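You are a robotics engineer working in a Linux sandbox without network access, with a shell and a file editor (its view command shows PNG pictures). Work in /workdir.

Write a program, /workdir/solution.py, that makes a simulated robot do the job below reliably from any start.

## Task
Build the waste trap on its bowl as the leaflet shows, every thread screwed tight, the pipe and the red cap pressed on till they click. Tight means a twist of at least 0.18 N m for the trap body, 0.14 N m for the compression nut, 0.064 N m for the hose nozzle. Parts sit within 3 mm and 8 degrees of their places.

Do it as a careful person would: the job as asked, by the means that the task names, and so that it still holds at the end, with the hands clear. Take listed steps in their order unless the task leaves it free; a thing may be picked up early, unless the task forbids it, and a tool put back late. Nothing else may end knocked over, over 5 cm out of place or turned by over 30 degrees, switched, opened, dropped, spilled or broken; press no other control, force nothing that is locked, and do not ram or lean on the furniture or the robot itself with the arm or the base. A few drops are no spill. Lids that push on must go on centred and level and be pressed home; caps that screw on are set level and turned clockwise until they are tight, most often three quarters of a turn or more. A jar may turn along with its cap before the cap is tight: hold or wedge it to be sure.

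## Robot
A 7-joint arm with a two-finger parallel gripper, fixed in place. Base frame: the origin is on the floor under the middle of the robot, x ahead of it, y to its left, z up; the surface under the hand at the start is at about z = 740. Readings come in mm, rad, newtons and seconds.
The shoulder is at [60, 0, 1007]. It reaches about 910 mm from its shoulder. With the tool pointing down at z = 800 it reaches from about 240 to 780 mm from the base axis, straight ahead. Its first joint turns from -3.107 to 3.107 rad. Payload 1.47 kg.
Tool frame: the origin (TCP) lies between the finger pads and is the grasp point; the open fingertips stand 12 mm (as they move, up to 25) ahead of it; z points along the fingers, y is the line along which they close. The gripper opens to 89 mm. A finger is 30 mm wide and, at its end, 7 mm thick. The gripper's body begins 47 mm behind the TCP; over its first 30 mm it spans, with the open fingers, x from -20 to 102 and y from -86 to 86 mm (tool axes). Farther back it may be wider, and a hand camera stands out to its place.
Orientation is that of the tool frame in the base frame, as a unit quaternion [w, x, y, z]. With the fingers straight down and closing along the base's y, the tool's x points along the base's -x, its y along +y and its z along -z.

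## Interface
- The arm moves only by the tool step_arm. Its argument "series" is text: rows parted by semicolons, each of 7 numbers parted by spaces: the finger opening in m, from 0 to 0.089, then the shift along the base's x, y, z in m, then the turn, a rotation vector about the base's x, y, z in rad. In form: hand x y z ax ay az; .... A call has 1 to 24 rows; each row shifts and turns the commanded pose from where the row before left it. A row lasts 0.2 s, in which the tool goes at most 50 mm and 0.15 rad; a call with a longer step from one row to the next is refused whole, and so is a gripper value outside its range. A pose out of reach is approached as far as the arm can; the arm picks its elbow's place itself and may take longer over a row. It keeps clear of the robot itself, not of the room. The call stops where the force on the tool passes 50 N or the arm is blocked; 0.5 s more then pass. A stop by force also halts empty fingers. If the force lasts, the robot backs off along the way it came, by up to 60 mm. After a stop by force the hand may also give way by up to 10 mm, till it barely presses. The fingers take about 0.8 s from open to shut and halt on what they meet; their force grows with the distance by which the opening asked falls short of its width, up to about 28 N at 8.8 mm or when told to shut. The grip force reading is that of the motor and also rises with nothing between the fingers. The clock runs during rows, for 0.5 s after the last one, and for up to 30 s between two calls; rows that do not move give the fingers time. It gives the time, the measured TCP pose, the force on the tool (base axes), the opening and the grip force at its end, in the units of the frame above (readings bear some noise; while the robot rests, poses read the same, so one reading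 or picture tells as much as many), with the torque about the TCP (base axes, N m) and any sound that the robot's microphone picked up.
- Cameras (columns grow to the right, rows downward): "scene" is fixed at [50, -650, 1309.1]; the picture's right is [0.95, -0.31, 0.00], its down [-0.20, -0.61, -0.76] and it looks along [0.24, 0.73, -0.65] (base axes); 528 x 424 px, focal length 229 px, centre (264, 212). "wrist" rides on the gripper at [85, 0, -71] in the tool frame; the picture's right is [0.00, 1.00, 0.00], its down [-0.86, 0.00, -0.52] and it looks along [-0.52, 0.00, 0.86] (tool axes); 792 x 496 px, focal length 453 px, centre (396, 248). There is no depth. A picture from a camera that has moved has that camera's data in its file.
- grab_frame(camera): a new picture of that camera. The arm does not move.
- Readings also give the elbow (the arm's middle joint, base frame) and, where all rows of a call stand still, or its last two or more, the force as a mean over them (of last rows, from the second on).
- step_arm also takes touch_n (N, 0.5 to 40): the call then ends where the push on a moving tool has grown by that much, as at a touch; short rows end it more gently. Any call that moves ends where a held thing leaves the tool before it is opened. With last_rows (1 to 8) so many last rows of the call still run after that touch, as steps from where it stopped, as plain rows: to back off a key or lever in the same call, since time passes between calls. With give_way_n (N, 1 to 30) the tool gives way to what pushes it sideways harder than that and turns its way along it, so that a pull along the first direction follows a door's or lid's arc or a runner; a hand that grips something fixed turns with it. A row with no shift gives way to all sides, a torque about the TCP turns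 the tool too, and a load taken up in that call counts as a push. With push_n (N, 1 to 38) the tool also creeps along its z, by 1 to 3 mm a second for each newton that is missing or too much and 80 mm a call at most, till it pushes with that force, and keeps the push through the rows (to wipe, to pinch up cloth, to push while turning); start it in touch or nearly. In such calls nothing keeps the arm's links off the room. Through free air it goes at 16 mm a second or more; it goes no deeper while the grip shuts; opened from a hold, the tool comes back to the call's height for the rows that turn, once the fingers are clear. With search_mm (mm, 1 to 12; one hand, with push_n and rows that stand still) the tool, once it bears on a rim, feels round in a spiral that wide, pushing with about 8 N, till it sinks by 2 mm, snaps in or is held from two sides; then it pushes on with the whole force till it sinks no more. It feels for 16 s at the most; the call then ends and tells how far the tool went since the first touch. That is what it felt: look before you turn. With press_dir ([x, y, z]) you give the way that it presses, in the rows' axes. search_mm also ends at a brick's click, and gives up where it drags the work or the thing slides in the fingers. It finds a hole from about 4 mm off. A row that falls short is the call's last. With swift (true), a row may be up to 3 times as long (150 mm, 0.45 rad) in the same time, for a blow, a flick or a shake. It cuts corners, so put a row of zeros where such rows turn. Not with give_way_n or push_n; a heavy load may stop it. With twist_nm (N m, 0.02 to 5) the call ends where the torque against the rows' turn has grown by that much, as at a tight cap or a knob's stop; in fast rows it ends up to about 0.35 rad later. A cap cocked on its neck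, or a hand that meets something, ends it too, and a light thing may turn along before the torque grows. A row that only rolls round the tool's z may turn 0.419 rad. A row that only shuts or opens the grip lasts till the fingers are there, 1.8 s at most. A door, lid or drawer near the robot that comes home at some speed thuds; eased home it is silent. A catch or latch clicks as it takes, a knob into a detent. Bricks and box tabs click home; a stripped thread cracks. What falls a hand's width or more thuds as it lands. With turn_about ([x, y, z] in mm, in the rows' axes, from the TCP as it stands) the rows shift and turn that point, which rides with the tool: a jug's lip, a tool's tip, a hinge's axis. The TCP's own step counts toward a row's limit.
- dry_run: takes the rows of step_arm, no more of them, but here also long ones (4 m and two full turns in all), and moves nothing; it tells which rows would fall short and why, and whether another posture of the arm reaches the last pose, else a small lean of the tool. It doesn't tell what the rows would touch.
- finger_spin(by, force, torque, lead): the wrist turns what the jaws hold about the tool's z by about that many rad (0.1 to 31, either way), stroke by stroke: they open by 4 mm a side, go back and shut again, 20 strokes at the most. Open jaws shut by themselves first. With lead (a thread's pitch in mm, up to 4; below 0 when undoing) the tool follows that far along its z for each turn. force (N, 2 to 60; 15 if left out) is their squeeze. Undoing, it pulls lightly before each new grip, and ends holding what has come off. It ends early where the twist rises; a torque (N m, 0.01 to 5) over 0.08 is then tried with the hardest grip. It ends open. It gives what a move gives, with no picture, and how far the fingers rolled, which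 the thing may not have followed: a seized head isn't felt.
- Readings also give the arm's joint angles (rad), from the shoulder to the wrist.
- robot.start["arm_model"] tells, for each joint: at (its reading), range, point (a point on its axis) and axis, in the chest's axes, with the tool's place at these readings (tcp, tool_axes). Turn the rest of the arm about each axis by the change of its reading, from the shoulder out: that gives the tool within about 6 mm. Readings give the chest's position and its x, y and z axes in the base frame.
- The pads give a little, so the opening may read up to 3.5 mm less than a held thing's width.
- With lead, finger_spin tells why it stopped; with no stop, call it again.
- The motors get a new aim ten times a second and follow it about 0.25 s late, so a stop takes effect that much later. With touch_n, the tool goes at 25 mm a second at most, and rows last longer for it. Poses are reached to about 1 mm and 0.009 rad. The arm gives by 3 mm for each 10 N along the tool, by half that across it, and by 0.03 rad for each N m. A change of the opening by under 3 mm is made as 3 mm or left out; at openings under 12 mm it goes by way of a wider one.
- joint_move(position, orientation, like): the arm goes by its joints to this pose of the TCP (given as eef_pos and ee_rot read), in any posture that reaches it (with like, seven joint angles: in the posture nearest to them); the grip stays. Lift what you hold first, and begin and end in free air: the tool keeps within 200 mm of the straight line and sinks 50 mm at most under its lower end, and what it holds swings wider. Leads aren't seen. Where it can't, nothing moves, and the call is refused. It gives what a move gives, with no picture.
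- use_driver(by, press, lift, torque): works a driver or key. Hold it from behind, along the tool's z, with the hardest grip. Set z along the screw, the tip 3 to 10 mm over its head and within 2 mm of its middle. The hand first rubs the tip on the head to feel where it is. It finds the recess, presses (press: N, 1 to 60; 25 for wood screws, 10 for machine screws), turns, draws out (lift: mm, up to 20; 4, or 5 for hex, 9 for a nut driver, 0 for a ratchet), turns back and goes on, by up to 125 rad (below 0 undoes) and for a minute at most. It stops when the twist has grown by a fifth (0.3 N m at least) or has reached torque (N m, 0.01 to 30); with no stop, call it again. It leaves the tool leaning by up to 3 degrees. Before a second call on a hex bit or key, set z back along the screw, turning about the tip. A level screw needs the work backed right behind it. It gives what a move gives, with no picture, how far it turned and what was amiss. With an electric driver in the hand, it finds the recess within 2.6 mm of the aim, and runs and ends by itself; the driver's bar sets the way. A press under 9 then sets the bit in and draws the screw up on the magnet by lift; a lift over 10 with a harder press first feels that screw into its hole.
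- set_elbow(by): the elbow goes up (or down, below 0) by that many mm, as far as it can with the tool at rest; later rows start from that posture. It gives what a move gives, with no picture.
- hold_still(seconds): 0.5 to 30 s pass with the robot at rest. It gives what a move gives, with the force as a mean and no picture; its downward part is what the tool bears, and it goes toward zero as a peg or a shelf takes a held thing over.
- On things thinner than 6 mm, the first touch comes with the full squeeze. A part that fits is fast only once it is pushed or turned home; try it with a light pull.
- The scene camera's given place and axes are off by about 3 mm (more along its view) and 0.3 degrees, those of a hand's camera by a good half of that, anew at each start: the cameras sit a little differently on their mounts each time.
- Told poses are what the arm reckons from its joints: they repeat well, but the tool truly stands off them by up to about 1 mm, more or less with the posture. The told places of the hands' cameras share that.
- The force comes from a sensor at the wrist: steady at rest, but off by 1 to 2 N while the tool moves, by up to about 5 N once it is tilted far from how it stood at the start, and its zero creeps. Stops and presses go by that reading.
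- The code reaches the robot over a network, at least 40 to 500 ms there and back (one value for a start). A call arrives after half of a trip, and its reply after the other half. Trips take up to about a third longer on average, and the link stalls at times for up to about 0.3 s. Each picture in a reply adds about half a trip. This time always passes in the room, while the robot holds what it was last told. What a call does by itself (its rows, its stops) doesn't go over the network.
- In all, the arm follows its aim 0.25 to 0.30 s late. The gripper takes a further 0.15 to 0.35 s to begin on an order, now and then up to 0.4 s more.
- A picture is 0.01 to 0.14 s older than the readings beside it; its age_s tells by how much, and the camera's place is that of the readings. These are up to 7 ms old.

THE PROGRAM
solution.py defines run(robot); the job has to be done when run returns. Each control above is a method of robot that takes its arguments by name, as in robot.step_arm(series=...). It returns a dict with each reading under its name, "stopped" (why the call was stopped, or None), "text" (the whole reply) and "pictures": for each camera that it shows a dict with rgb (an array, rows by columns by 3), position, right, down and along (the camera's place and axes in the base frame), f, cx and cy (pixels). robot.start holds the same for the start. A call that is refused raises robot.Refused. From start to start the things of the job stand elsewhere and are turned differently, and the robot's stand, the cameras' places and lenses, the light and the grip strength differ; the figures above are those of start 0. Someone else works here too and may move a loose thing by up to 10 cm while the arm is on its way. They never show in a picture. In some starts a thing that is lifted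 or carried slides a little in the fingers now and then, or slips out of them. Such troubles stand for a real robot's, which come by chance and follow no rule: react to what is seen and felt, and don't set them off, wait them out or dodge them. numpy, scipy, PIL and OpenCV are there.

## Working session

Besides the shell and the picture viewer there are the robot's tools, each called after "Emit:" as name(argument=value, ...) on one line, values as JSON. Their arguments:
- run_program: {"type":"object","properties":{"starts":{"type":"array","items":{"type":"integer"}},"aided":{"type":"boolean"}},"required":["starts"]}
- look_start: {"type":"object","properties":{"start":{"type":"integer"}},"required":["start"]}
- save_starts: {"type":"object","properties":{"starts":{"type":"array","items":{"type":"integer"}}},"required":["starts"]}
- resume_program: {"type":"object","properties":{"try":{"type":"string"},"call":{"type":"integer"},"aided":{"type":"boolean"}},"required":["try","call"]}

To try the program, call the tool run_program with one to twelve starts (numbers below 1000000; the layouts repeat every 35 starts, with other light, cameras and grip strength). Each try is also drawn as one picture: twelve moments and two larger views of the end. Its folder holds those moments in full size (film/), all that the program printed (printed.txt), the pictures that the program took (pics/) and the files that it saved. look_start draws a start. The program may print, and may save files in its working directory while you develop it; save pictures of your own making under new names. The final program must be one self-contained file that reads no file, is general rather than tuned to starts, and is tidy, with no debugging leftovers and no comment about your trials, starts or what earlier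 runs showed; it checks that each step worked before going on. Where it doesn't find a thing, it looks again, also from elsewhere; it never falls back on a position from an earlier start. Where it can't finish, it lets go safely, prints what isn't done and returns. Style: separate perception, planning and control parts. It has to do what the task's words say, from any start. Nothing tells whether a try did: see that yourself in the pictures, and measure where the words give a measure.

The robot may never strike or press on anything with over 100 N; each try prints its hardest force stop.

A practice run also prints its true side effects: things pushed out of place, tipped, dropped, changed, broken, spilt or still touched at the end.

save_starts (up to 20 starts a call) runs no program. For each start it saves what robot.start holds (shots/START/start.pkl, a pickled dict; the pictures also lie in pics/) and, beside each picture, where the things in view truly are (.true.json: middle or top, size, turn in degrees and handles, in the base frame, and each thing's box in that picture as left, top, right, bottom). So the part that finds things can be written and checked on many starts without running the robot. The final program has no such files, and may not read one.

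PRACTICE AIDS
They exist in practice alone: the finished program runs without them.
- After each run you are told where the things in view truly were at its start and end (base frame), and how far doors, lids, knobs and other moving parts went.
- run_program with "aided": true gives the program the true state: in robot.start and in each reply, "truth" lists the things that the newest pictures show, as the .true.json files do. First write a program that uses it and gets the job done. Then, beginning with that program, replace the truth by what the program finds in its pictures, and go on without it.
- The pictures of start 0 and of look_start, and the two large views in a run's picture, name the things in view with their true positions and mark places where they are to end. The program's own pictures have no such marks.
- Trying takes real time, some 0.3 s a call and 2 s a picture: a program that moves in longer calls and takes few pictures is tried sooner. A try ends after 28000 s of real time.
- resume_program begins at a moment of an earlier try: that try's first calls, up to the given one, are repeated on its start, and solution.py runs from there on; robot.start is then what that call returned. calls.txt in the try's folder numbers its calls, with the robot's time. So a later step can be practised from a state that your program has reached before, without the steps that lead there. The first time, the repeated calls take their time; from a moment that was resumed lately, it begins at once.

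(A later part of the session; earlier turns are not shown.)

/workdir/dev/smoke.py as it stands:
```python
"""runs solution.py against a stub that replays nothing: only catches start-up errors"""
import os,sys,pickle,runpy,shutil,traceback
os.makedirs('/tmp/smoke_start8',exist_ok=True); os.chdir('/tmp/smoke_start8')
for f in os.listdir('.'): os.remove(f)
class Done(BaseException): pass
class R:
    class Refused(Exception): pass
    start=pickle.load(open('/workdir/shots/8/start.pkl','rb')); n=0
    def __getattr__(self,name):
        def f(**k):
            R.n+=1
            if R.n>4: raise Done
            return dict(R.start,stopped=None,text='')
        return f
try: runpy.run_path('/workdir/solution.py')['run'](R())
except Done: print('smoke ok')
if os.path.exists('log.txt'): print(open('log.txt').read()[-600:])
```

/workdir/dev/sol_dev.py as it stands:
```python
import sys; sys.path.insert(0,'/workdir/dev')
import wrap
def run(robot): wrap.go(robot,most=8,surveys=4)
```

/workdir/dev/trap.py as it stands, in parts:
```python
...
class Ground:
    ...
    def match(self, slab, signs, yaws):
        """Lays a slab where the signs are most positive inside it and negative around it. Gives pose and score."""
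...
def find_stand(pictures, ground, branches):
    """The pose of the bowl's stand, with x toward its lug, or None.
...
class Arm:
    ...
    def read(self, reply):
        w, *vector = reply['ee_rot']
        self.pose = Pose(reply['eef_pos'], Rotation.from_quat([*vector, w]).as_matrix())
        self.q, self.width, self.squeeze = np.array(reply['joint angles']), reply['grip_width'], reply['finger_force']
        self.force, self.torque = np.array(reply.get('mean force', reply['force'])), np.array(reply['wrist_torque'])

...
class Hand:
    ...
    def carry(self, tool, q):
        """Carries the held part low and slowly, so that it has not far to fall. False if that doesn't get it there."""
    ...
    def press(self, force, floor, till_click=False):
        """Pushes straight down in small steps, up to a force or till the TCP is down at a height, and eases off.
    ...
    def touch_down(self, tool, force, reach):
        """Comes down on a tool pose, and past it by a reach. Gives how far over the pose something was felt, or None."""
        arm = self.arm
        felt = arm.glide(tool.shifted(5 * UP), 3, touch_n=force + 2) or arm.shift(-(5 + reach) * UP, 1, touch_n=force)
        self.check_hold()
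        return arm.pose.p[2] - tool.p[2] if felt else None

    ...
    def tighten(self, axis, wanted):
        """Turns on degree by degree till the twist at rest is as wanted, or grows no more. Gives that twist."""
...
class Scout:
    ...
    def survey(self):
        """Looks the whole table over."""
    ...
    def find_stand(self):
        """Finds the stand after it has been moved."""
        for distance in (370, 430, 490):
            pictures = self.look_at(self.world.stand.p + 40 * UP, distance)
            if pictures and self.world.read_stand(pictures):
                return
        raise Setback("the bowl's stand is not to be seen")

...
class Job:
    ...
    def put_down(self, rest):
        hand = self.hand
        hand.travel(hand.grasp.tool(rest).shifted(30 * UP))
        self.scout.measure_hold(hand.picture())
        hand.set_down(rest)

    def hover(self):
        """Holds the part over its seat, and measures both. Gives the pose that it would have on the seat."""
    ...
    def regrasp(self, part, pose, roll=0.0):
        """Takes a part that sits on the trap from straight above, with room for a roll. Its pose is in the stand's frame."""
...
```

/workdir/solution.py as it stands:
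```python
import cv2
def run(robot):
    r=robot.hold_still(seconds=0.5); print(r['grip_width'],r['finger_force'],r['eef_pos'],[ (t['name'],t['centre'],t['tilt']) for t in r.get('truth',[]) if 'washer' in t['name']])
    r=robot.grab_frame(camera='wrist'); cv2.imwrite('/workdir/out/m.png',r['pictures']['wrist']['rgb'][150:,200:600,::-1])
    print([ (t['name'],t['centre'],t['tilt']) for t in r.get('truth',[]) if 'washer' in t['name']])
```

```bash
cd /workdir && sed -i 's/most=8,surveys=4/most=6,surveys=4/' dev/sol_dev.py && cp dev/sol_dev.py solution.py && python3 dev/smoke.py | head -1; cat > dev/sum.py <<'EOF'
"""per-start summary of a run: setbacks, contacts, measurements"""
import sys,glob,re
for d in sorted(glob.glob(f'/workdir/runs/{sys.argv[1]}_start*'),key=lambda d:int(d.split('start')[1])):
    L=open(d+'/log.txt').read().split('\n'); o=[]; part=''; n=0; last=''
    for l in L:
        m=re.match(r'#(\d+)',l)
        if m:
            n=m.group(1)
            if 'leant' in l or 'stops so far' in l and 'force' in l.split('stopped')[-1] and 'changed by' not in l: o.append(f'!{n}')
        if '========' in l: part=l.split('========')[1].split(' call')[0].split(); o.append('|'+(part[0][:4] if part[-1]=='washer' else part[-1][:4]))
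        elif 'SETBACK' in l:
            t=l.split('SETBACK ')[1]
            if (t,n)!=last: o.append(f'[{n}:{t[:22]}]')
            last=(t,n)
        elif 'touch_down() ->' in l and len(sys.argv)>2: v=l.split('-> ')[1].strip(); o.append('t'+(v if v=='None' else f'{float(v):.0f}'))
        elif 'tighten() ->' in l: o.append('T'+l.split('-> ')[1].strip()[1:4])
        elif 'press() ->' in l and float(l.split('-> ')[1])>9: o.append(f"P{float(l.split('-> ')[1]):.0f}")
        elif 'HEARD' in l: o.append('*'+l.split('heard: ')[1][:5].strip("',"))
        elif ' put_down(' in l: o.append('put')
        elif ' regrasp(' in l: o.append('rg')
        elif ' find_stand(' in l: o.append('STAND')
        elif ' survey(' in l: o.append('sv')
        elif 'hover()' in l: o.append('h')
        elif 'carry() -> False' in l: o.append('HIGH')
        elif 'CRASH' in l or 'ABORT' in l or '== END' in l: o.append(l[3:22])
    print(d.split('start')[1],' '.join(o).replace(' h ',' ',0))
EOF
```

```text
smoke ok
```

Emit:
run_program(starts=[0,1,2,3,4,5,6,7,9,10], aided=true)

```text
start 0: the program ran to its end; ended at 1371 s after 685 calls; force stops 0; side effects: none; picture: runs/033_start0/film.png
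truly, at the start (base frame, mm): trap bowl stand middle [456.0, 130.0, 770.0], turned -100.0 degrees; flat washer middle [368.0, -193.0, 768.0], turned -92.0 degrees; trap body middle [534.0, 259.0, 767.0], turned 110.0 degrees; compression nut middle [612.0, 507.0, 761.0], turned 163.0 degrees; inlet pipe middle [505.0, -147.0, 797.0], turned -92.0 degrees; hose nozzle middle [437.0, -243.0, 769.0], turned -80.0 degrees; blanking cap middle [400.0, -81.0, 758.0], turned -11.0 degrees; inlet parts board middle [441.0, -136.0, 759.0], turned -92.0 degrees
truly, at the end (base frame, mm): trap bowl stand middle [455.0, 130.0, 770.0], turned -100.0 degrees; flat washer middle [455.0, 130.0, 912.0], turned -34.0 degrees; trap body middle [468.0, 128.0, 825.0], turned -101.0 degrees; compression nut middle [455.0, 130.0, 858.0], turned 94.0 degrees; inlet pipe middle [459.0, 155.0, 875.0], turned -98.0 degrees; hose nozzle middle [465.0, 195.0, 908.0], turned 24.0 degrees; blanking cap middle [465.0, 195.0, 921.0], turned 11.0 degrees; trap leaflet middle [766.0, 185.0, 873.0], turned -88.0 degrees; inlet parts board middle [441.0, -136.0, 759.0], turned -92.0 degrees; trap parts board middle [481.0, 447.0, 754.0], turned -92.0 degrees
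inlet pipe: it has left the fingers
inlet pipe: the bowl's stand is not to be seen
inlet pipe: it has left the fingers
The trap is built.

start 1: the program ran to its end; ended at 925 s after 568 calls; force stops 0; side effects: none; picture: runs/033_start1/film.png
truly, at the start (base frame, mm): trap bowl stand middle [403.0, 407.0, 770.0], turned -148.0 degrees; sealing ring middle [222.0, 529.0, 768.0], turned -51.0 degrees; compression washer middle [160.0, 607.0, 769.0], turned -51.0 degrees; flat washer middle [633.0, 172.0, 768.0], turned -35.0 degrees; trap body middle [277.0, 647.0, 787.0], turned -78.0 degrees; compression nut middle [232.0, 737.0, 761.0], turned -51.0 degrees; inlet pipe middle [732.0, 217.0, 764.0], turned 83.0 degrees; hose nozzle middle [599.0, 234.0, 769.0], turned 163.0 degrees; blanking cap middle [618.0, 332.0, 758.0], turned -55.0 degrees; trap parts board middle [246.0, 612.0, 754.0], turned -51.0 degrees
truly, at the end (base frame, mm): trap bowl stand middle [403.0, 407.0, 770.0], turned -149.0 degrees; flat washer middle [403.0, 408.0, 912.0], turned -5.0 degrees; trap body middle [409.0, 396.0, 825.0], turned -154.0 degrees; compression nut middle [403.0, 407.0, 858.0], turned -82.0 degrees; inlet pipe middle [425.0, 420.0, 875.0], turned -151.0 degrees; hose nozzle middle [461.0, 440.0, 908.0], turned -172.0 degrees; blanking cap middle [461.0, 440.0, 921.0], turned -97.0 degrees; trap parts board middle [246.0, 612.0, 754.0], turned -51.0 degrees; inlet parts board middle [624.0, 264.0, 759.0], turned -35.0 degrees; trap leaflet middle [636.0, 652.0, 873.0], turned -46.0 degrees
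The trap is built.

start 2: the program ran to its end; ended at 1184 s after 706 calls; force stops 0; side effects: none; picture: runs/033_start2/film.png
truly, at the start (base frame, mm): trap bowl stand middle [391.0, 522.0, 770.0], turned 18.0 degrees; sealing ring middle [176.0, 644.0, 768.0], turned -43.0 degrees; compression washer middle [103.0, 712.0, 769.0], turned -43.0 degrees; flat washer middle [580.0, 177.0, 768.0], turned -40.0 degrees; trap body middle [286.0, 671.0, 787.0], turned -177.0 degrees; compression nut middle [203.0, 751.0, 761.0], turned 63.0 degrees; inlet pipe middle [639.0, 263.0, 784.0], turned 126.0 degrees; hose nozzle middle [533.0, 238.0, 769.0], turned 88.0 degrees; blanking cap middle [634.0, 451.0, 746.0], turned 5.0 degrees
truly, at the end (base frame, mm): trap bowl stand middle [391.0, 522.0, 770.0], turned 18.0 degrees; flat washer middle [391.0, 522.0, 912.0], turned 7.0 degrees; trap body middle [388.0, 534.0, 825.0], turned 16.0 degrees; compression nut middle [391.0, 522.0, 858.0], turned 64.0 degrees; inlet pipe middle [367.0, 516.0, 875.0], turned 14.0 degrees; hose nozzle middle [327.0, 505.0, 908.0], turned 86.0 degrees; blanking cap middle [327.0, 505.0, 921.0], turned 19.0 degrees; trap leaflet middle [649.0, 660.0, 873.0], turned -47.0 degrees; inlet parts board middle [580.0, 269.0, 759.0], turned -40.0 degrees; trap parts board middle [187.0, 729.0, 754.0], turned -43.0 degrees
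red cap: it is no longer where it was
The trap is built.

start 3: the program ran to its end; ended at 1291 s after 622 calls; force stops 0; side effects: none; picture: runs/033_start3/film.png
truly, at the start (base frame, mm): trap bowl stand middle [376.0, 473.0, 770.0], turned 138.0 degrees; sealing ring middle [171.0, 602.0, 768.0], turned -53.0 degrees; compression washer middle [110.0, 682.0, 769.0], turned -53.0 degrees; flat washer middle [607.0, 219.0, 768.0], turned -34.0 degrees; trap body middle [310.0, 670.0, 787.0], turned -179.0 degrees; compression nut middle [217.0, 775.0, 761.0], turned -132.0 degrees; inlet pipe middle [585.0, 356.0, 771.0], turned 104.0 degrees; hose nozzle middle [731.0, 211.0, 752.0], turned 61.0 degrees; blanking cap middle [532.0, 188.0, 758.0], turned -20.0 degrees; trap parts board middle [196.0, 685.0, 754.0], turned -53.0 degrees
truly, at the end (base frame, mm): trap bowl stand middle [376.0, 473.0, 770.0], turned 138.0 degrees; flat washer middle [376.0, 473.0, 912.0], turned 12.0 degrees; trap body middle [367.0, 464.0, 825.0], turned 136.0 degrees; compression nut middle [376.0, 473.0, 858.0], turned 164.0 degrees; inlet pipe middle [395.0, 456.0, 875.0], turned 138.0 degrees; hose nozzle middle [425.0, 429.0, 908.0], turned -155.0 degrees; blanking cap middle [425.0, 429.0, 921.0], turned 42.0 degrees; inlet parts board middle [596.0, 310.0, 759.0], turned -34.0 degrees; trap leaflet middle [592.0, 710.0, 873.0], turned -43.0 degrees; trap parts board middle [197.0, 685.0, 754.0], turned -53.0 degrees
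hose nozzle: there is no clear way
hose nozzle: there is no clear way
The trap is built.

start 4: the program ran to its end; ended at 1560 s after 811 calls; force stops 0; side effects: none; picture: runs/033_start4/film.png
truly, at the start (base frame, mm): trap bowl stand middle [270.0, 395.0, 770.0], turned -122.0 degrees; sealing ring middle [94.0, 559.0, 768.0], turned -40.0 degrees; compression washer middle [18.0, 624.0, 769.0], turned -40.0 degrees; flat washer middle [492.0, 164.0, 768.0], turned -44.0 degrees; trap body middle [230.0, 702.0, 787.0], turned -116.0 degrees; compression nut middle [22.0, 746.0, 758.0], turned -62.0 degrees; inlet pipe middle [536.0, 340.0, 771.0], turned 164.0 degrees; hose nozzle middle [570.0, 218.0, 769.0], turned -82.0 degrees; blanking cap middle [338.0, 243.0, 758.0], turned 104.0 degrees; trap leaflet middle [519.0, 650.0, 873.0], turned -45.0 degrees; trap parts board middle [101.0, 645.0, 754.0], turned -40.0 degrees; inlet parts board middle [497.0, 256.0, 759.0], turned -44.0 degrees
truly, at the end (base frame, mm): trap bowl stand middle [270.0, 393.0, 770.0], turned -122.0 degrees; flat washer middle [270.0, 394.0, 912.0], turned 1.0 degrees; trap body middle [278.0, 384.0, 825.0], turned -139.0 degrees; compression nut middle [270.0, 393.0, 858.0], turned 137.0 degrees; inlet pipe middle [282.0, 415.0, 875.0], turned -121.0 degrees; hose nozzle middle [303.0, 450.0, 908.0], turned -37.0 degrees; blanking cap middle [303.0, 450.0, 921.0], turned 62.0 degrees; inlet parts board middle [497.0, 256.0, 759.0], turned -44.0 degrees; trap parts board middle [101.0, 645.0, 754.0], turned -40.0 degrees; trap leaflet middle [519.0, 650.0, 873.0], turned -45.0 degrees
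trap body: it is no longer where it was
trap body: a move was refused (row 1 steps farther than a row can; nothing moved)
trap body: it does not sit as it should
inlet pipe: the bowl's stand is not to be seen
inlet pipe: it does not sit as it should
inlet pipe: it did not click
The trap is built.

start 5: the program ran to its end; ended at 1273 s after 637 calls; force stops 0; side effects: none; picture: runs/033_start5/film.png
truly, at the start (base frame, mm): trap bowl stand middle [501.0, 392.0, 770.0], turned -168.0 degrees; sealing ring middle [273.0, 528.0, 768.0], turned -55.0 degrees; compression washer middle [215.0, 609.0, 769.0], turned -55.0 degrees; flat washer middle [717.0, 84.0, 768.0], turned -34.0 degrees; trap body middle [415.0, 577.0, 787.0], turned 49.0 degrees; compression nut middle [371.0, 729.0, 761.0], turned -34.0 degrees; inlet pipe middle [841.0, 164.0, 764.0], turned -31.0 degrees; hose nozzle middle [733.0, 161.0, 769.0], turned -123.0 degrees; blanking cap middle [517.0, 179.0, 746.0], turned -95.0 degrees
truly, at the end (base frame, mm): trap bowl stand middle [501.0, 392.0, 770.0], turned -171.0 degrees; flat washer middle [500.0, 391.0, 912.0], turned 1.0 degrees; trap body middle [502.0, 379.0, 825.0], turned -176.0 degrees; compression nut middle [501.0, 392.0, 858.0], turned -115.0 degrees; inlet pipe middle [525.0, 396.0, 875.0], turned -170.0 degrees; hose nozzle middle [566.0, 403.0, 908.0], turned -110.0 degrees; blanking cap middle [566.0, 403.0, 921.0], turned -100.0 degrees; trap leaflet middle [701.0, 599.0, 873.0], turned -45.0 degrees; inlet parts board middle [706.0, 175.0, 759.0], turned -34.0 degrees; trap parts board middle [301.0, 609.0, 754.0], turned -55.0 degrees
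red cap: it does not come to lie as it should
The trap is built.

start 6: the program ran to its end; ended at 1454 s after 656 calls; force stops 0; side effects: none; picture: runs/033_start6/film.png
truly, at the start (base frame, mm): trap bowl stand middle [501.0, 417.0, 770.0], turned -9.0 degrees; sealing ring middle [246.0, 558.0, 768.0], turned -26.0 degrees; compression washer middle [157.0, 603.0, 769.0], turned -26.0 degrees; flat washer middle [674.0, 111.0, 768.0], turned -43.0 degrees; trap body middle [289.0, 763.0, 787.0], turned -120.0 degrees; compression nut middle [359.0, 623.0, 759.0], turned 150.0 degrees; inlet pipe middle [679.0, 239.0, 771.0], turned -38.0 degrees; hose nozzle middle [743.0, 143.0, 769.0], turned -26.0 degrees; trap parts board middle [233.0, 643.0, 754.0], turned -26.0 degrees
truly, at the end (base frame, mm): trap bowl stand middle [501.0, 417.0, 770.0], turned -9.0 degrees; flat washer middle [502.0, 416.0, 912.0], turned -6.0 degrees; trap body middle [504.0, 430.0, 825.0], turned -12.0 degrees; compression nut middle [501.0, 417.0, 858.0], turned 113.0 degrees; inlet pipe middle [477.0, 420.0, 875.0], turned -7.0 degrees; hose nozzle middle [436.0, 425.0, 908.0], turned -33.0 degrees; blanking cap middle [436.0, 425.0, 921.0], turned 113.0 degrees; trap leaflet middle [688.0, 611.0, 873.0], turned -41.0 degrees; inlet parts board middle [678.0, 202.0, 759.0], turned -43.0 degrees
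trap body: it has left the fingers
compression washer: it has shifted in the fingers
compression nut: it is no longer where it was
inlet pipe: it has left the fingers
The trap is built.

start 7: the program ran to its end; ended at 1190 s after 622 calls; force stops 0; side effects: none; picture: runs/033_start7/film.png
truly, at the start (base frame, mm): trap bowl stand middle [361.0, 350.0, 770.0], turned -149.0 degrees; sealing ring middle [114.0, 448.0, 768.0], turned -44.0 degrees; compression washer middle [43.0, 518.0, 769.0], turned -44.0 degrees; flat washer middle [512.0, 58.0, 768.0], turned -56.0 degrees; trap body middle [279.0, 551.0, 787.0], turned -109.0 degrees; compression nut middle [117.0, 634.0, 761.0], turned 135.0 degrees; inlet pipe middle [549.0, 154.0, 771.0], turned 126.0 degrees; hose nozzle middle [492.0, 128.0, 769.0], turned 147.0 degrees; blanking cap middle [402.0, 115.0, 758.0], turned -62.0 degrees; trap parts board middle [127.0, 533.0, 754.0], turned -44.0 degrees
truly, at the end (base frame, mm): trap bowl stand middle [361.0, 349.0, 770.0], turned -149.0 degrees; flat washer middle [361.0, 349.0, 912.0], turned -20.0 degrees; trap body middle [368.0, 338.0, 825.0], turned -150.0 degrees; compression nut middle [361.0, 349.0, 858.0], turned 80.0 degrees; inlet pipe middle [383.0, 361.0, 875.0], turned -152.0 degrees; hose nozzle middle [419.0, 381.0, 908.0], turned 169.0 degrees; blanking cap middle [419.0, 381.0, 921.0], turned -72.0 degrees; trap leaflet middle [581.0, 502.0, 873.0], turned -44.0 degrees; inlet parts board middle [535.0, 147.0, 759.0], turned -56.0 degrees; trap parts board middle [127.0, 533.0, 754.0], turned -44.0 degrees
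truly, parts that move: worktop joint sample thumb wheel turns from 0 (shut) to 1080 (open) degrees: 0 at the start, 0 to 0 on the way, 0 at the end
trap body: it does not go on
trap body: it does not go on
The trap is built.

start 9: the program ran to its end; ended at 189 s after 135 calls; force stops 0; side effects: none; picture: runs/033_start9/film.png
truly, at the start (base frame, mm): trap bowl stand middle [280.0, 333.0, 770.0], turned 144.0 degrees; sealing ring middle [132.0, 474.0, 768.0], turned -54.0 degrees; compression washer middle [73.0, 555.0, 769.0], turned -54.0 degrees; flat washer middle [552.0, 110.0, 768.0], turned -48.0 degrees; trap body middle [180.0, 573.0, 787.0], turned -133.0 degrees; compression nut middle [100.0, 661.0, 760.0], turned -174.0 degrees; inlet pipe middle [663.0, 138.0, 764.0], turned -42.0 degrees; hose nozzle middle [584.0, 36.0, 757.0], turned -86.0 degrees; blanking cap middle [597.0, 306.0, 758.0], turned 135.0 degrees; inlet parts board middle [564.0, 202.0, 759.0], turned -48.0 degrees
truly, at the end (base frame, mm): trap bowl stand middle [280.0, 333.0, 770.0], turned 144.0 degrees; sealing ring middle [134.0, 466.0, 767.0], turned -57.0 degrees; compression washer middle [73.0, 555.0, 769.0], turned -54.0 degrees; flat washer middle [552.0, 110.0, 768.0], turned -48.0 degrees; trap body middle [210.0, 520.0, 787.0], turned -138.0 degrees; compression nut middle [100.0, 661.0, 760.0], turned -174.0 degrees; inlet pipe middle [663.0, 138.0, 764.0], turned -42.0 degrees; hose nozzle middle [584.0, 36.0, 757.0], turned -86.0 degrees; blanking cap middle [597.0, 306.0, 758.0], turned 135.0 degrees; trap parts board middle [159.0, 556.0, 754.0], turned -54.0 degrees
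sealing ring: the fingers missed it
sealing ring: it has left the fingers
sealing ring: there is no way to grip it
sealing ring: there is no way to grip it
sealing ring: there is no way to grip it
sealing ring: there is no way to grip it
sealing ring: there is no way to grip it
ABORT

start 10: the program ran to its end; ended at 939 s after 561 calls; force stops 0; side effects: none; picture: runs/033_start10/film.png
truly, at the start (base frame, mm): trap bowl stand middle [482.0, 99.0, 770.0], turned -67.0 degrees; sealing ring middle [394.0, 360.0, 768.0], turned -99.0 degrees; compression washer middle [410.0, 459.0, 769.0], turned -99.0 degrees; flat washer middle [405.0, -283.0, 768.0], turned -89.0 degrees; trap body middle [607.0, 369.0, 787.0], turned -177.0 degrees; compression nut middle [618.0, 475.0, 758.0], turned 103.0 degrees; inlet pipe middle [494.0, -306.0, 771.0], turned -72.0 degrees; hose nozzle middle [555.0, -216.0, 769.0], turned 179.0 degrees; blanking cap middle [584.0, -112.0, 758.0], turned 71.0 degrees; inlet parts board middle [473.0, -221.0, 759.0], turned -89.0 degrees; trap leaflet middle [767.0, 4.0, 873.0], turned -87.0 degrees
truly, at the end (base frame, mm): trap bowl stand middle [482.0, 99.0, 770.0], turned -67.0 degrees; flat washer middle [482.0, 99.0, 912.0], turned -36.0 degrees; trap body middle [494.0, 104.0, 825.0], turned -68.0 degrees; compression nut middle [482.0, 99.0, 858.0], turned 43.0 degrees; inlet pipe middle [473.0, 122.0, 875.0], turned -67.0 degrees; hose nozzle middle [457.0, 160.0, 908.0], turned 96.0 degrees; blanking cap middle [457.0, 160.0, 921.0], turned 31.0 degrees; trap leaflet middle [767.0, 4.0, 873.0], turned -87.0 degrees; trap parts board middle [471.0, 397.0, 754.0], turned -99.0 degrees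; inlet parts board middle [473.0, -221.0, 759.0], turned -89.0 degrees
The trap is built.
```

```bash
cd /workdir; python3 dev/sum.py 033 t
```

```text
0 |ring sv h t-2 t10 |body put t-3 h t-1 T.32 |comp h t-2 t0 |nut put t-2 h t-2 T.45 |pipe h [362:it has left the finger] h STAND [410:the bowl's stand is no] put t-3 h [443:it has left the finger] h tNone t1 *snap P22 |nozz h t-4 T.11 |cap h tNone t1 *snap P22 |flat h t0 t-1 END t=1371 cpu=128
1 |ring sv h t-2 t9 |body h t-1 T.35 |comp h t-1 t-0 |nut put t-2 h t-2 T.31 |pipe put t-3 h tNone t1 *snap P29 |nozz h t-3 T.12 |cap h t-3 t1 *snap P25 |flat h t0 t-1 END t=925 cpu=110
2 |ring sv h t-2 t-1 |body put t-2 h t-0 T.52 |comp h t-1 t-1 |nut put t-1 h t-1 T.44 |pipe h t-6 rg t1 *snap P29 |nozz h t-4 T.12 |cap put t3 [513:it is no longer where ] put t1 h t-0 t0 *snap P19 |flat sv h t0 t-1 END t=1184 cpu=126
3 |ring sv h t-2 t12 |body put t-3 h t-1 T.31 |comp h t-1 t-0 |nut put t-2 h t-1 T.24 |pipe h tNone rg t1 *snap P23 |nozz put t-3 [424:there is no clear way] [438:there is no clear way] h t-4 rg T.16 |cap h tNone t0 *snap P19 |flat h t1 t-1 END t=1290 cpu=118
4 |ring sv h t-1 t-0 |body [95:it is no longer where ] h t-1 [131:a move was refused (ro] [134:a move was refused (ro] rg T.30 rg T.49 |comp h t-2 t0 |nut put t-2 h t-1 T.3 |pipe h STAND [455:the bowl's stand is no] put t-4 h t-7 *snap t-1 P49 rg t-0 P13 [584:it did not click] rg t-1 P47 |nozz h t-4 T.12 |cap h t-2 t1 *snap P23 |flat h t1 t-1 END t=1560 cpu=149
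5 |ring sv h t-2 t-0 |body h t-1 T.42 |comp h t-1 t0 |nut put t-3 h t-2 T.52 |pipe h tNone t1 *snap P17 |nozz h t-3 T.11 |cap put t2 put t2 put t1 put t0 h t-2 t1 *snap P12 |flat h t1 t-1 END t=1273 cpu=111
6 |ring sv h t-2 t7 |body put t-3 h [144:it has left the finger] h t-1 T.38 |comp h [235:it has shifted in the ] put t1 h t-1 t-0 |nut [309:it is no longer where ] h t-2 T.42 |pipe h [408:it has left the finger] h tNone rg t1 *snap P18 |nozz h t-3 T.12 |cap h t-9 t0 *snap P15 |flat h t2 t-1 END t=1454 cpu=137
7 |ring sv h t-1 t10 |body h t4 h t5 h t5 [127:it does not go on] put t-3 h t4 h t4 h t3 [172:it does not go on] put t-3 h t2 h t-0 T.31 |comp h t-1 t-0 |nut h t-2 T.22 |pipe h t-8 t1 *snap P20 |nozz h t-3 T.31 |cap h t-2 t1 *snap P25 |flat h t-0 t-1 END t=1190 cpu=140
9 |ring sv [54:the fingers missed it] [78:it has left the finger] ABORT END t=188 cpu=59
10 |ring sv h t-2 t0 |body h t-1 T.39 |comp h t-1 t-1 |nut put t-2 h t-2 T.02 T.29 |pipe h t-7 t1 *snap P20 |nozz h t-4 T.12 |cap h t-9 t0 *snap P25 |flat h t1 t-1 END t=939 cpu=107
```

```bash
cd /workdir && ls dev dev/src && wc -l dev/src/* && cat solution.py && cat dev/build.py && cat dev/wrap.py
```

```text
dev:
__pycache__
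build.py
crop.py
data.py
ed.py
geo.py
lg.sh
ly.pkl
meas.py
meas2.py
mont.py
ov.py
par.sh
pk.py
sh.py
smoke.py
sol_dev.py
src
src_v1
sum.py
trap.py
truth.py
v.sh
viz.py
wrap.py
xlib.py

dev/src:
00_head.py
10_shapes.py
15_kit.py
20_vision.py
24_layout.py
26_parts.py
28_world.py
30_chain.py
40_plan.py
50_control.py
60_job.py
   135 dev/src/00_head.py
   223 dev/src/10_shapes.py
    72 dev/src/15_kit.py
   210 dev/src/20_vision.py
   105 dev/src/24_layout.py
   265 dev/src/26_parts.py
   181 dev/src/28_world.py
    81 dev/src/30_chain.py
   448 dev/src/40_plan.py
   302 dev/src/50_control.py
   342 dev/src/60_job.py
  2364 total
import sys; sys.path.insert(0,'/workdir/dev')
import wrap
def run(robot): wrap.go(robot,most=6,surveys=4)
import glob,sys
src=''.join(open(f).read() for f in sorted(glob.glob('/workdir/dev/src/*.py')))
open('/workdir/dev/trap.py','w').write(src)
if len(sys.argv)>1: open('/workdir/solution.py','w').write(src)
"""dev wrapper: logging, picture saving, checkpoints"""
import sys, os, pickle, time, functools, traceback, importlib.util
os.environ.setdefault('OMP_NUM_THREADS','1'); os.environ.setdefault('OPENBLAS_NUM_THREADS','1')
import numpy as np, cv2
cv2.setNumThreads(1)
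import trap
from trap import *
np.set_printoptions(precision=1,suppress=True,linewidth=200)
LOG=open('log.txt' if 'start' in os.getcwd() else os.devnull,'a'); S=dict(n=0,pic=0,t=0,depth=0,truth={},fresh={})
TN={'red cap':'blanking cap'}
def say(*a): print(*a,file=LOG,flush=True)
def fmt(x):
    if isinstance(x,Pose):
        if x.p.ndim>1: return f'poses{len(x)}'
        return f'<{x.p} t{np.degrees(x.tilt):.1f} y{np.degrees(x.yaw):.1f}>'
    if isinstance(x,Part): return x.name
    if isinstance(x,Grasp): return f'G(w{x.width:.0f}/{x.opening:.0f} {fmt(x.hold)})'
    if isinstance(x,Transfer): return f'T({fmt(x.grasp)} rest {fmt(x.rest)})'
    if isinstance(x,Picture): return f'pic{x.k}'
    if isinstance(x,Sighting): return f'S({fmt(x.pose)} o{x.outline:.2f} s{x.sharpness:.2f} m{x.merit:.2f})'
    if isinstance(x,(list,tuple)): return '['+' '.join(fmt(y) for y in x[:4])+(' ..' if len(x)>4 else '')+']'
    if isinstance(x,(float,np.floating)): return f'{x:.3g}'
    if isinstance(x,(np.ndarray,int,str,bool,np.bool_,type(None))): return str(x)
    return ''
def tr(name):
    t=S['truth'].get(TN.get(name,name))
    return f"true@{S['pic']-S['fresh'][t['name']]}:{t['centre']} t{t['tilt']} y{t['yaw']} z{t['foot_top_z']}" if t else ''
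def traced(owner,name,before=False):
    f=getattr(owner,name)
    @functools.wraps(f)
    def g(*a,**k):
        args=' '.join(fmt(x) for x in a).strip(); pad='  '*S['depth']; c=time.process_time()
        if before: say(f"== {pad}{name}({args}) #{S['n']} t={S['t']:.0f}")
        S['depth']+=1
        try: r=f(*a,**k)
        except Setback as e: say(f'== {pad}{name} SETBACK {e}'); raise
        finally: S['depth']-=1
        part=next((x for x in a if isinstance(x,Part)),None); extra=tr(part.name) if part and name in TRUE else ''
        P=r.pose if isinstance(r,Sighting) else r
        if extra and isinstance(P,Pose) and name in('search','recheck','read_on_trap'): extra=f'mid{P.apply(part.shape.middle)} '+extra
        if name=='track_stand' or name=='read_stand': extra=fmt(a[0].stand)+tr('trap bowl stand')
        c=time.process_time()-c
        if name in ('carry','close_on','touch_down','press','tighten','read_hold','track_stand','read_on_trap','transfer'): args=''
        if not before or r is not None: say(f"== {pad}{name}{'' if before else '('+args+')'} -> {fmt(r)} {extra}"+(f' cpu{c:.0f}' if c>3 and not before else ''))
        return r
    setattr(owner,name,g)
TRUE=('search','recheck','read_on_trap','read_hold')
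SKIP=('t','eef_pos','ee_rot','force','mean force','wrist_torque','grip_width','finger_force','joint angles','elbow','chest position','chest axes',"joints allow a turn about the tool's z of")
def install():
    call=Arm.call
    def logged(self,control,**k):
        r=call(self,control,**k); S['n']+=1; S['t']=r.get('t',S['t'])
        for t in r.get('truth') or []: S['truth'][t['name']]=t; S['fresh'][t['name']]=S['pic']+(control=='grab_frame')
        if control!='grab_frame':
            extra=[l[:70] for l in r['text'].split('\n') if l.split(':')[0] not in SKIP]
            rows=k.get('series',''); opt={a:b for a,b in k.items() if a not in('series','position','orientation','like')}
            say(f"#{S['n']} {control[:5]}{rows.count(';')+1 if rows else ''} {opt or ''} p={self.pose.p} tl={np.degrees(angle_between(self.pose.axis,-UP)):.1f} j7={self.q[6]:.2f} F={self.force} T={r['wrist_torque']} w={self.width}/{self.opening:.0f} ff={r['finger_force']}",extra or '')
        if 'heard' in r['text']: say('== HEARD',[l for l in r['text'].split('\n') if 'heard' in l],f"#{S['n']}")
        return r
    Arm.call=logged
    init=Picture.__init__
    def pic(self,frame,lens,tool,opening,*a):
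        init(self,frame,lens,tool,opening,*a); S['pic']+=1; self.k=S['pic']
        pickle.dump(dict({a:b for a,b in frame.items() if a!='rgb'},png=cv2.imencode('.jpg',frame['rgb'],[1,97,cv2.IMWRITE_JPEG_SAMPLING_FACTOR,cv2.IMWRITE_JPEG_SAMPLING_FACTOR_444])[1],tool=(tool.p,tool.R),w=opening,n=S['n'],
            truth=dict(S['truth']),fresh=dict(S['fresh']),state=state(S['job'])),open(f'p{self.k:03d}.pk','wb'))
    Picture.__init__=pic
    for o,names,before in BEFORE:
        for n in names.split():
            if hasattr(o,n): traced(o,n,before)
    fit=Job.fit
    def fit2(self,part):
        if part in self.world.built: return True
        if S.get('stop')==part.name: return False
        pickle.dump((S['n'],S['pic'],state(self)),open(f"ck{PARTS.index(part)}.pk",'wb')); say(f"== ======== {part.name} call {S['n']} cpu {time.process_time():.0f}")
        return fit(self,part)
    Job.fit=fit2
    rec=Job.recover
    def rec2(self,*a):
        S['setbacks']=S.get('setbacks',0)+1
        if S['setbacks']>S['most']: raise Abort
        return rec(self,*a)
    Job.recover=rec2
    sv=Scout.survey
    def sv2(self):
        if self.surveys>=S['surveys']: raise Abort
        return sv(self)
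    Scout.survey=sv2
class Abort(Exception): pass
BEFORE=[(Job,'pick put_down hover set_on regrasp press_home screw_home recover',True),(Scout,'survey find_loose find_stand inspect',True),(Hand,'screw go_over_',True),
        (Hand,'carry close_on press touch_down tighten',False),(Planner,'transfer',False),(World,'read_layout read_stand track_stand recheck read_on_trap',False),(trap,'search read_hold',False)]
def state(job):
    w=job.world; nm={id(v):k for k,v in vars(trap).items() if isinstance(v,Shape)}; P=lambda p: None if p is None else (p.p,p.R); g=job.hand.grasp
    return dict(mount=P(w.lens.mount),cast=w.lens.cast,offsets=list(w.lens.offsets),outline=w.outline,boards=[(nm[id(a)],P(b)) for a,b in w.boards],leaflet=[P(b) for a,b in w.leaflet],stand=P(w.stand),
        built={p.name:P(v) for p,v in w.built.items()},loose={p.name:P(v) for p,v in w.loose.items()},left={p.name:P(v) for p,v in w.left.items()},grasp=g and (g.part.name,P(g.hold),g.width,g.opening))
def restore(w,d):
    by={p.name:p for p in PARTS}; P=lambda p: None if p is None else Pose(*p)
    w.lens.mount,w.lens.cast,w.lens.offsets,w.outline=P(d['mount']),d['cast'],list(d['offsets']),d['outline']
    w.boards=[(getattr(trap,n),P(p)) for n,p in d['boards']]; w.leaflet=[(LEAFLET,P(p)) for p in d['leaflet']]; w.stand=P(d['stand'])
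    w.built={by[n]:P(p) for n,p in d['built'].items()}; w.loose={by[n]:P(p) for n,p in d['loose'].items()}
    w.left={by[n]:P(p) for n,p in d.get('left',{}).items()}
    return d['grasp'] and Grasp(by[d['grasp'][0]],P(d['grasp'][1]),*d['grasp'][2:])
def go(robot,resume=None,stop=None,most=1,surveys=2,main=None):
    install(); S.update(stop=stop,most=most,surveys=surveys)
    if 'arm_model' not in robot.start or 'eef_pos' not in robot.start:
        base=pickle.load(open('/workdir/shots/8/start.pkl','rb'))
        if 'eef_pos' not in robot.start: robot.start=dict(robot.hold_still(seconds=0.5))
        robot.start={**robot.start,'arm_model':base['arm_model']}
    job=S['job']=Job(robot)
    if resume:
        S['n'],S['pic'],d=pickle.load(open(resume,'rb')); job.hand.grasp=restore(job.world,d)
    try: main(job) if main else job.run()
    except Abort: say('== ABORT'); print('ABORT')
    except Exception: say('== CRASH',traceback.format_exc()); print('CRASH')
    say(f"== END t={S['t']:.0f} cpu={time.process_time():.0f}")
```

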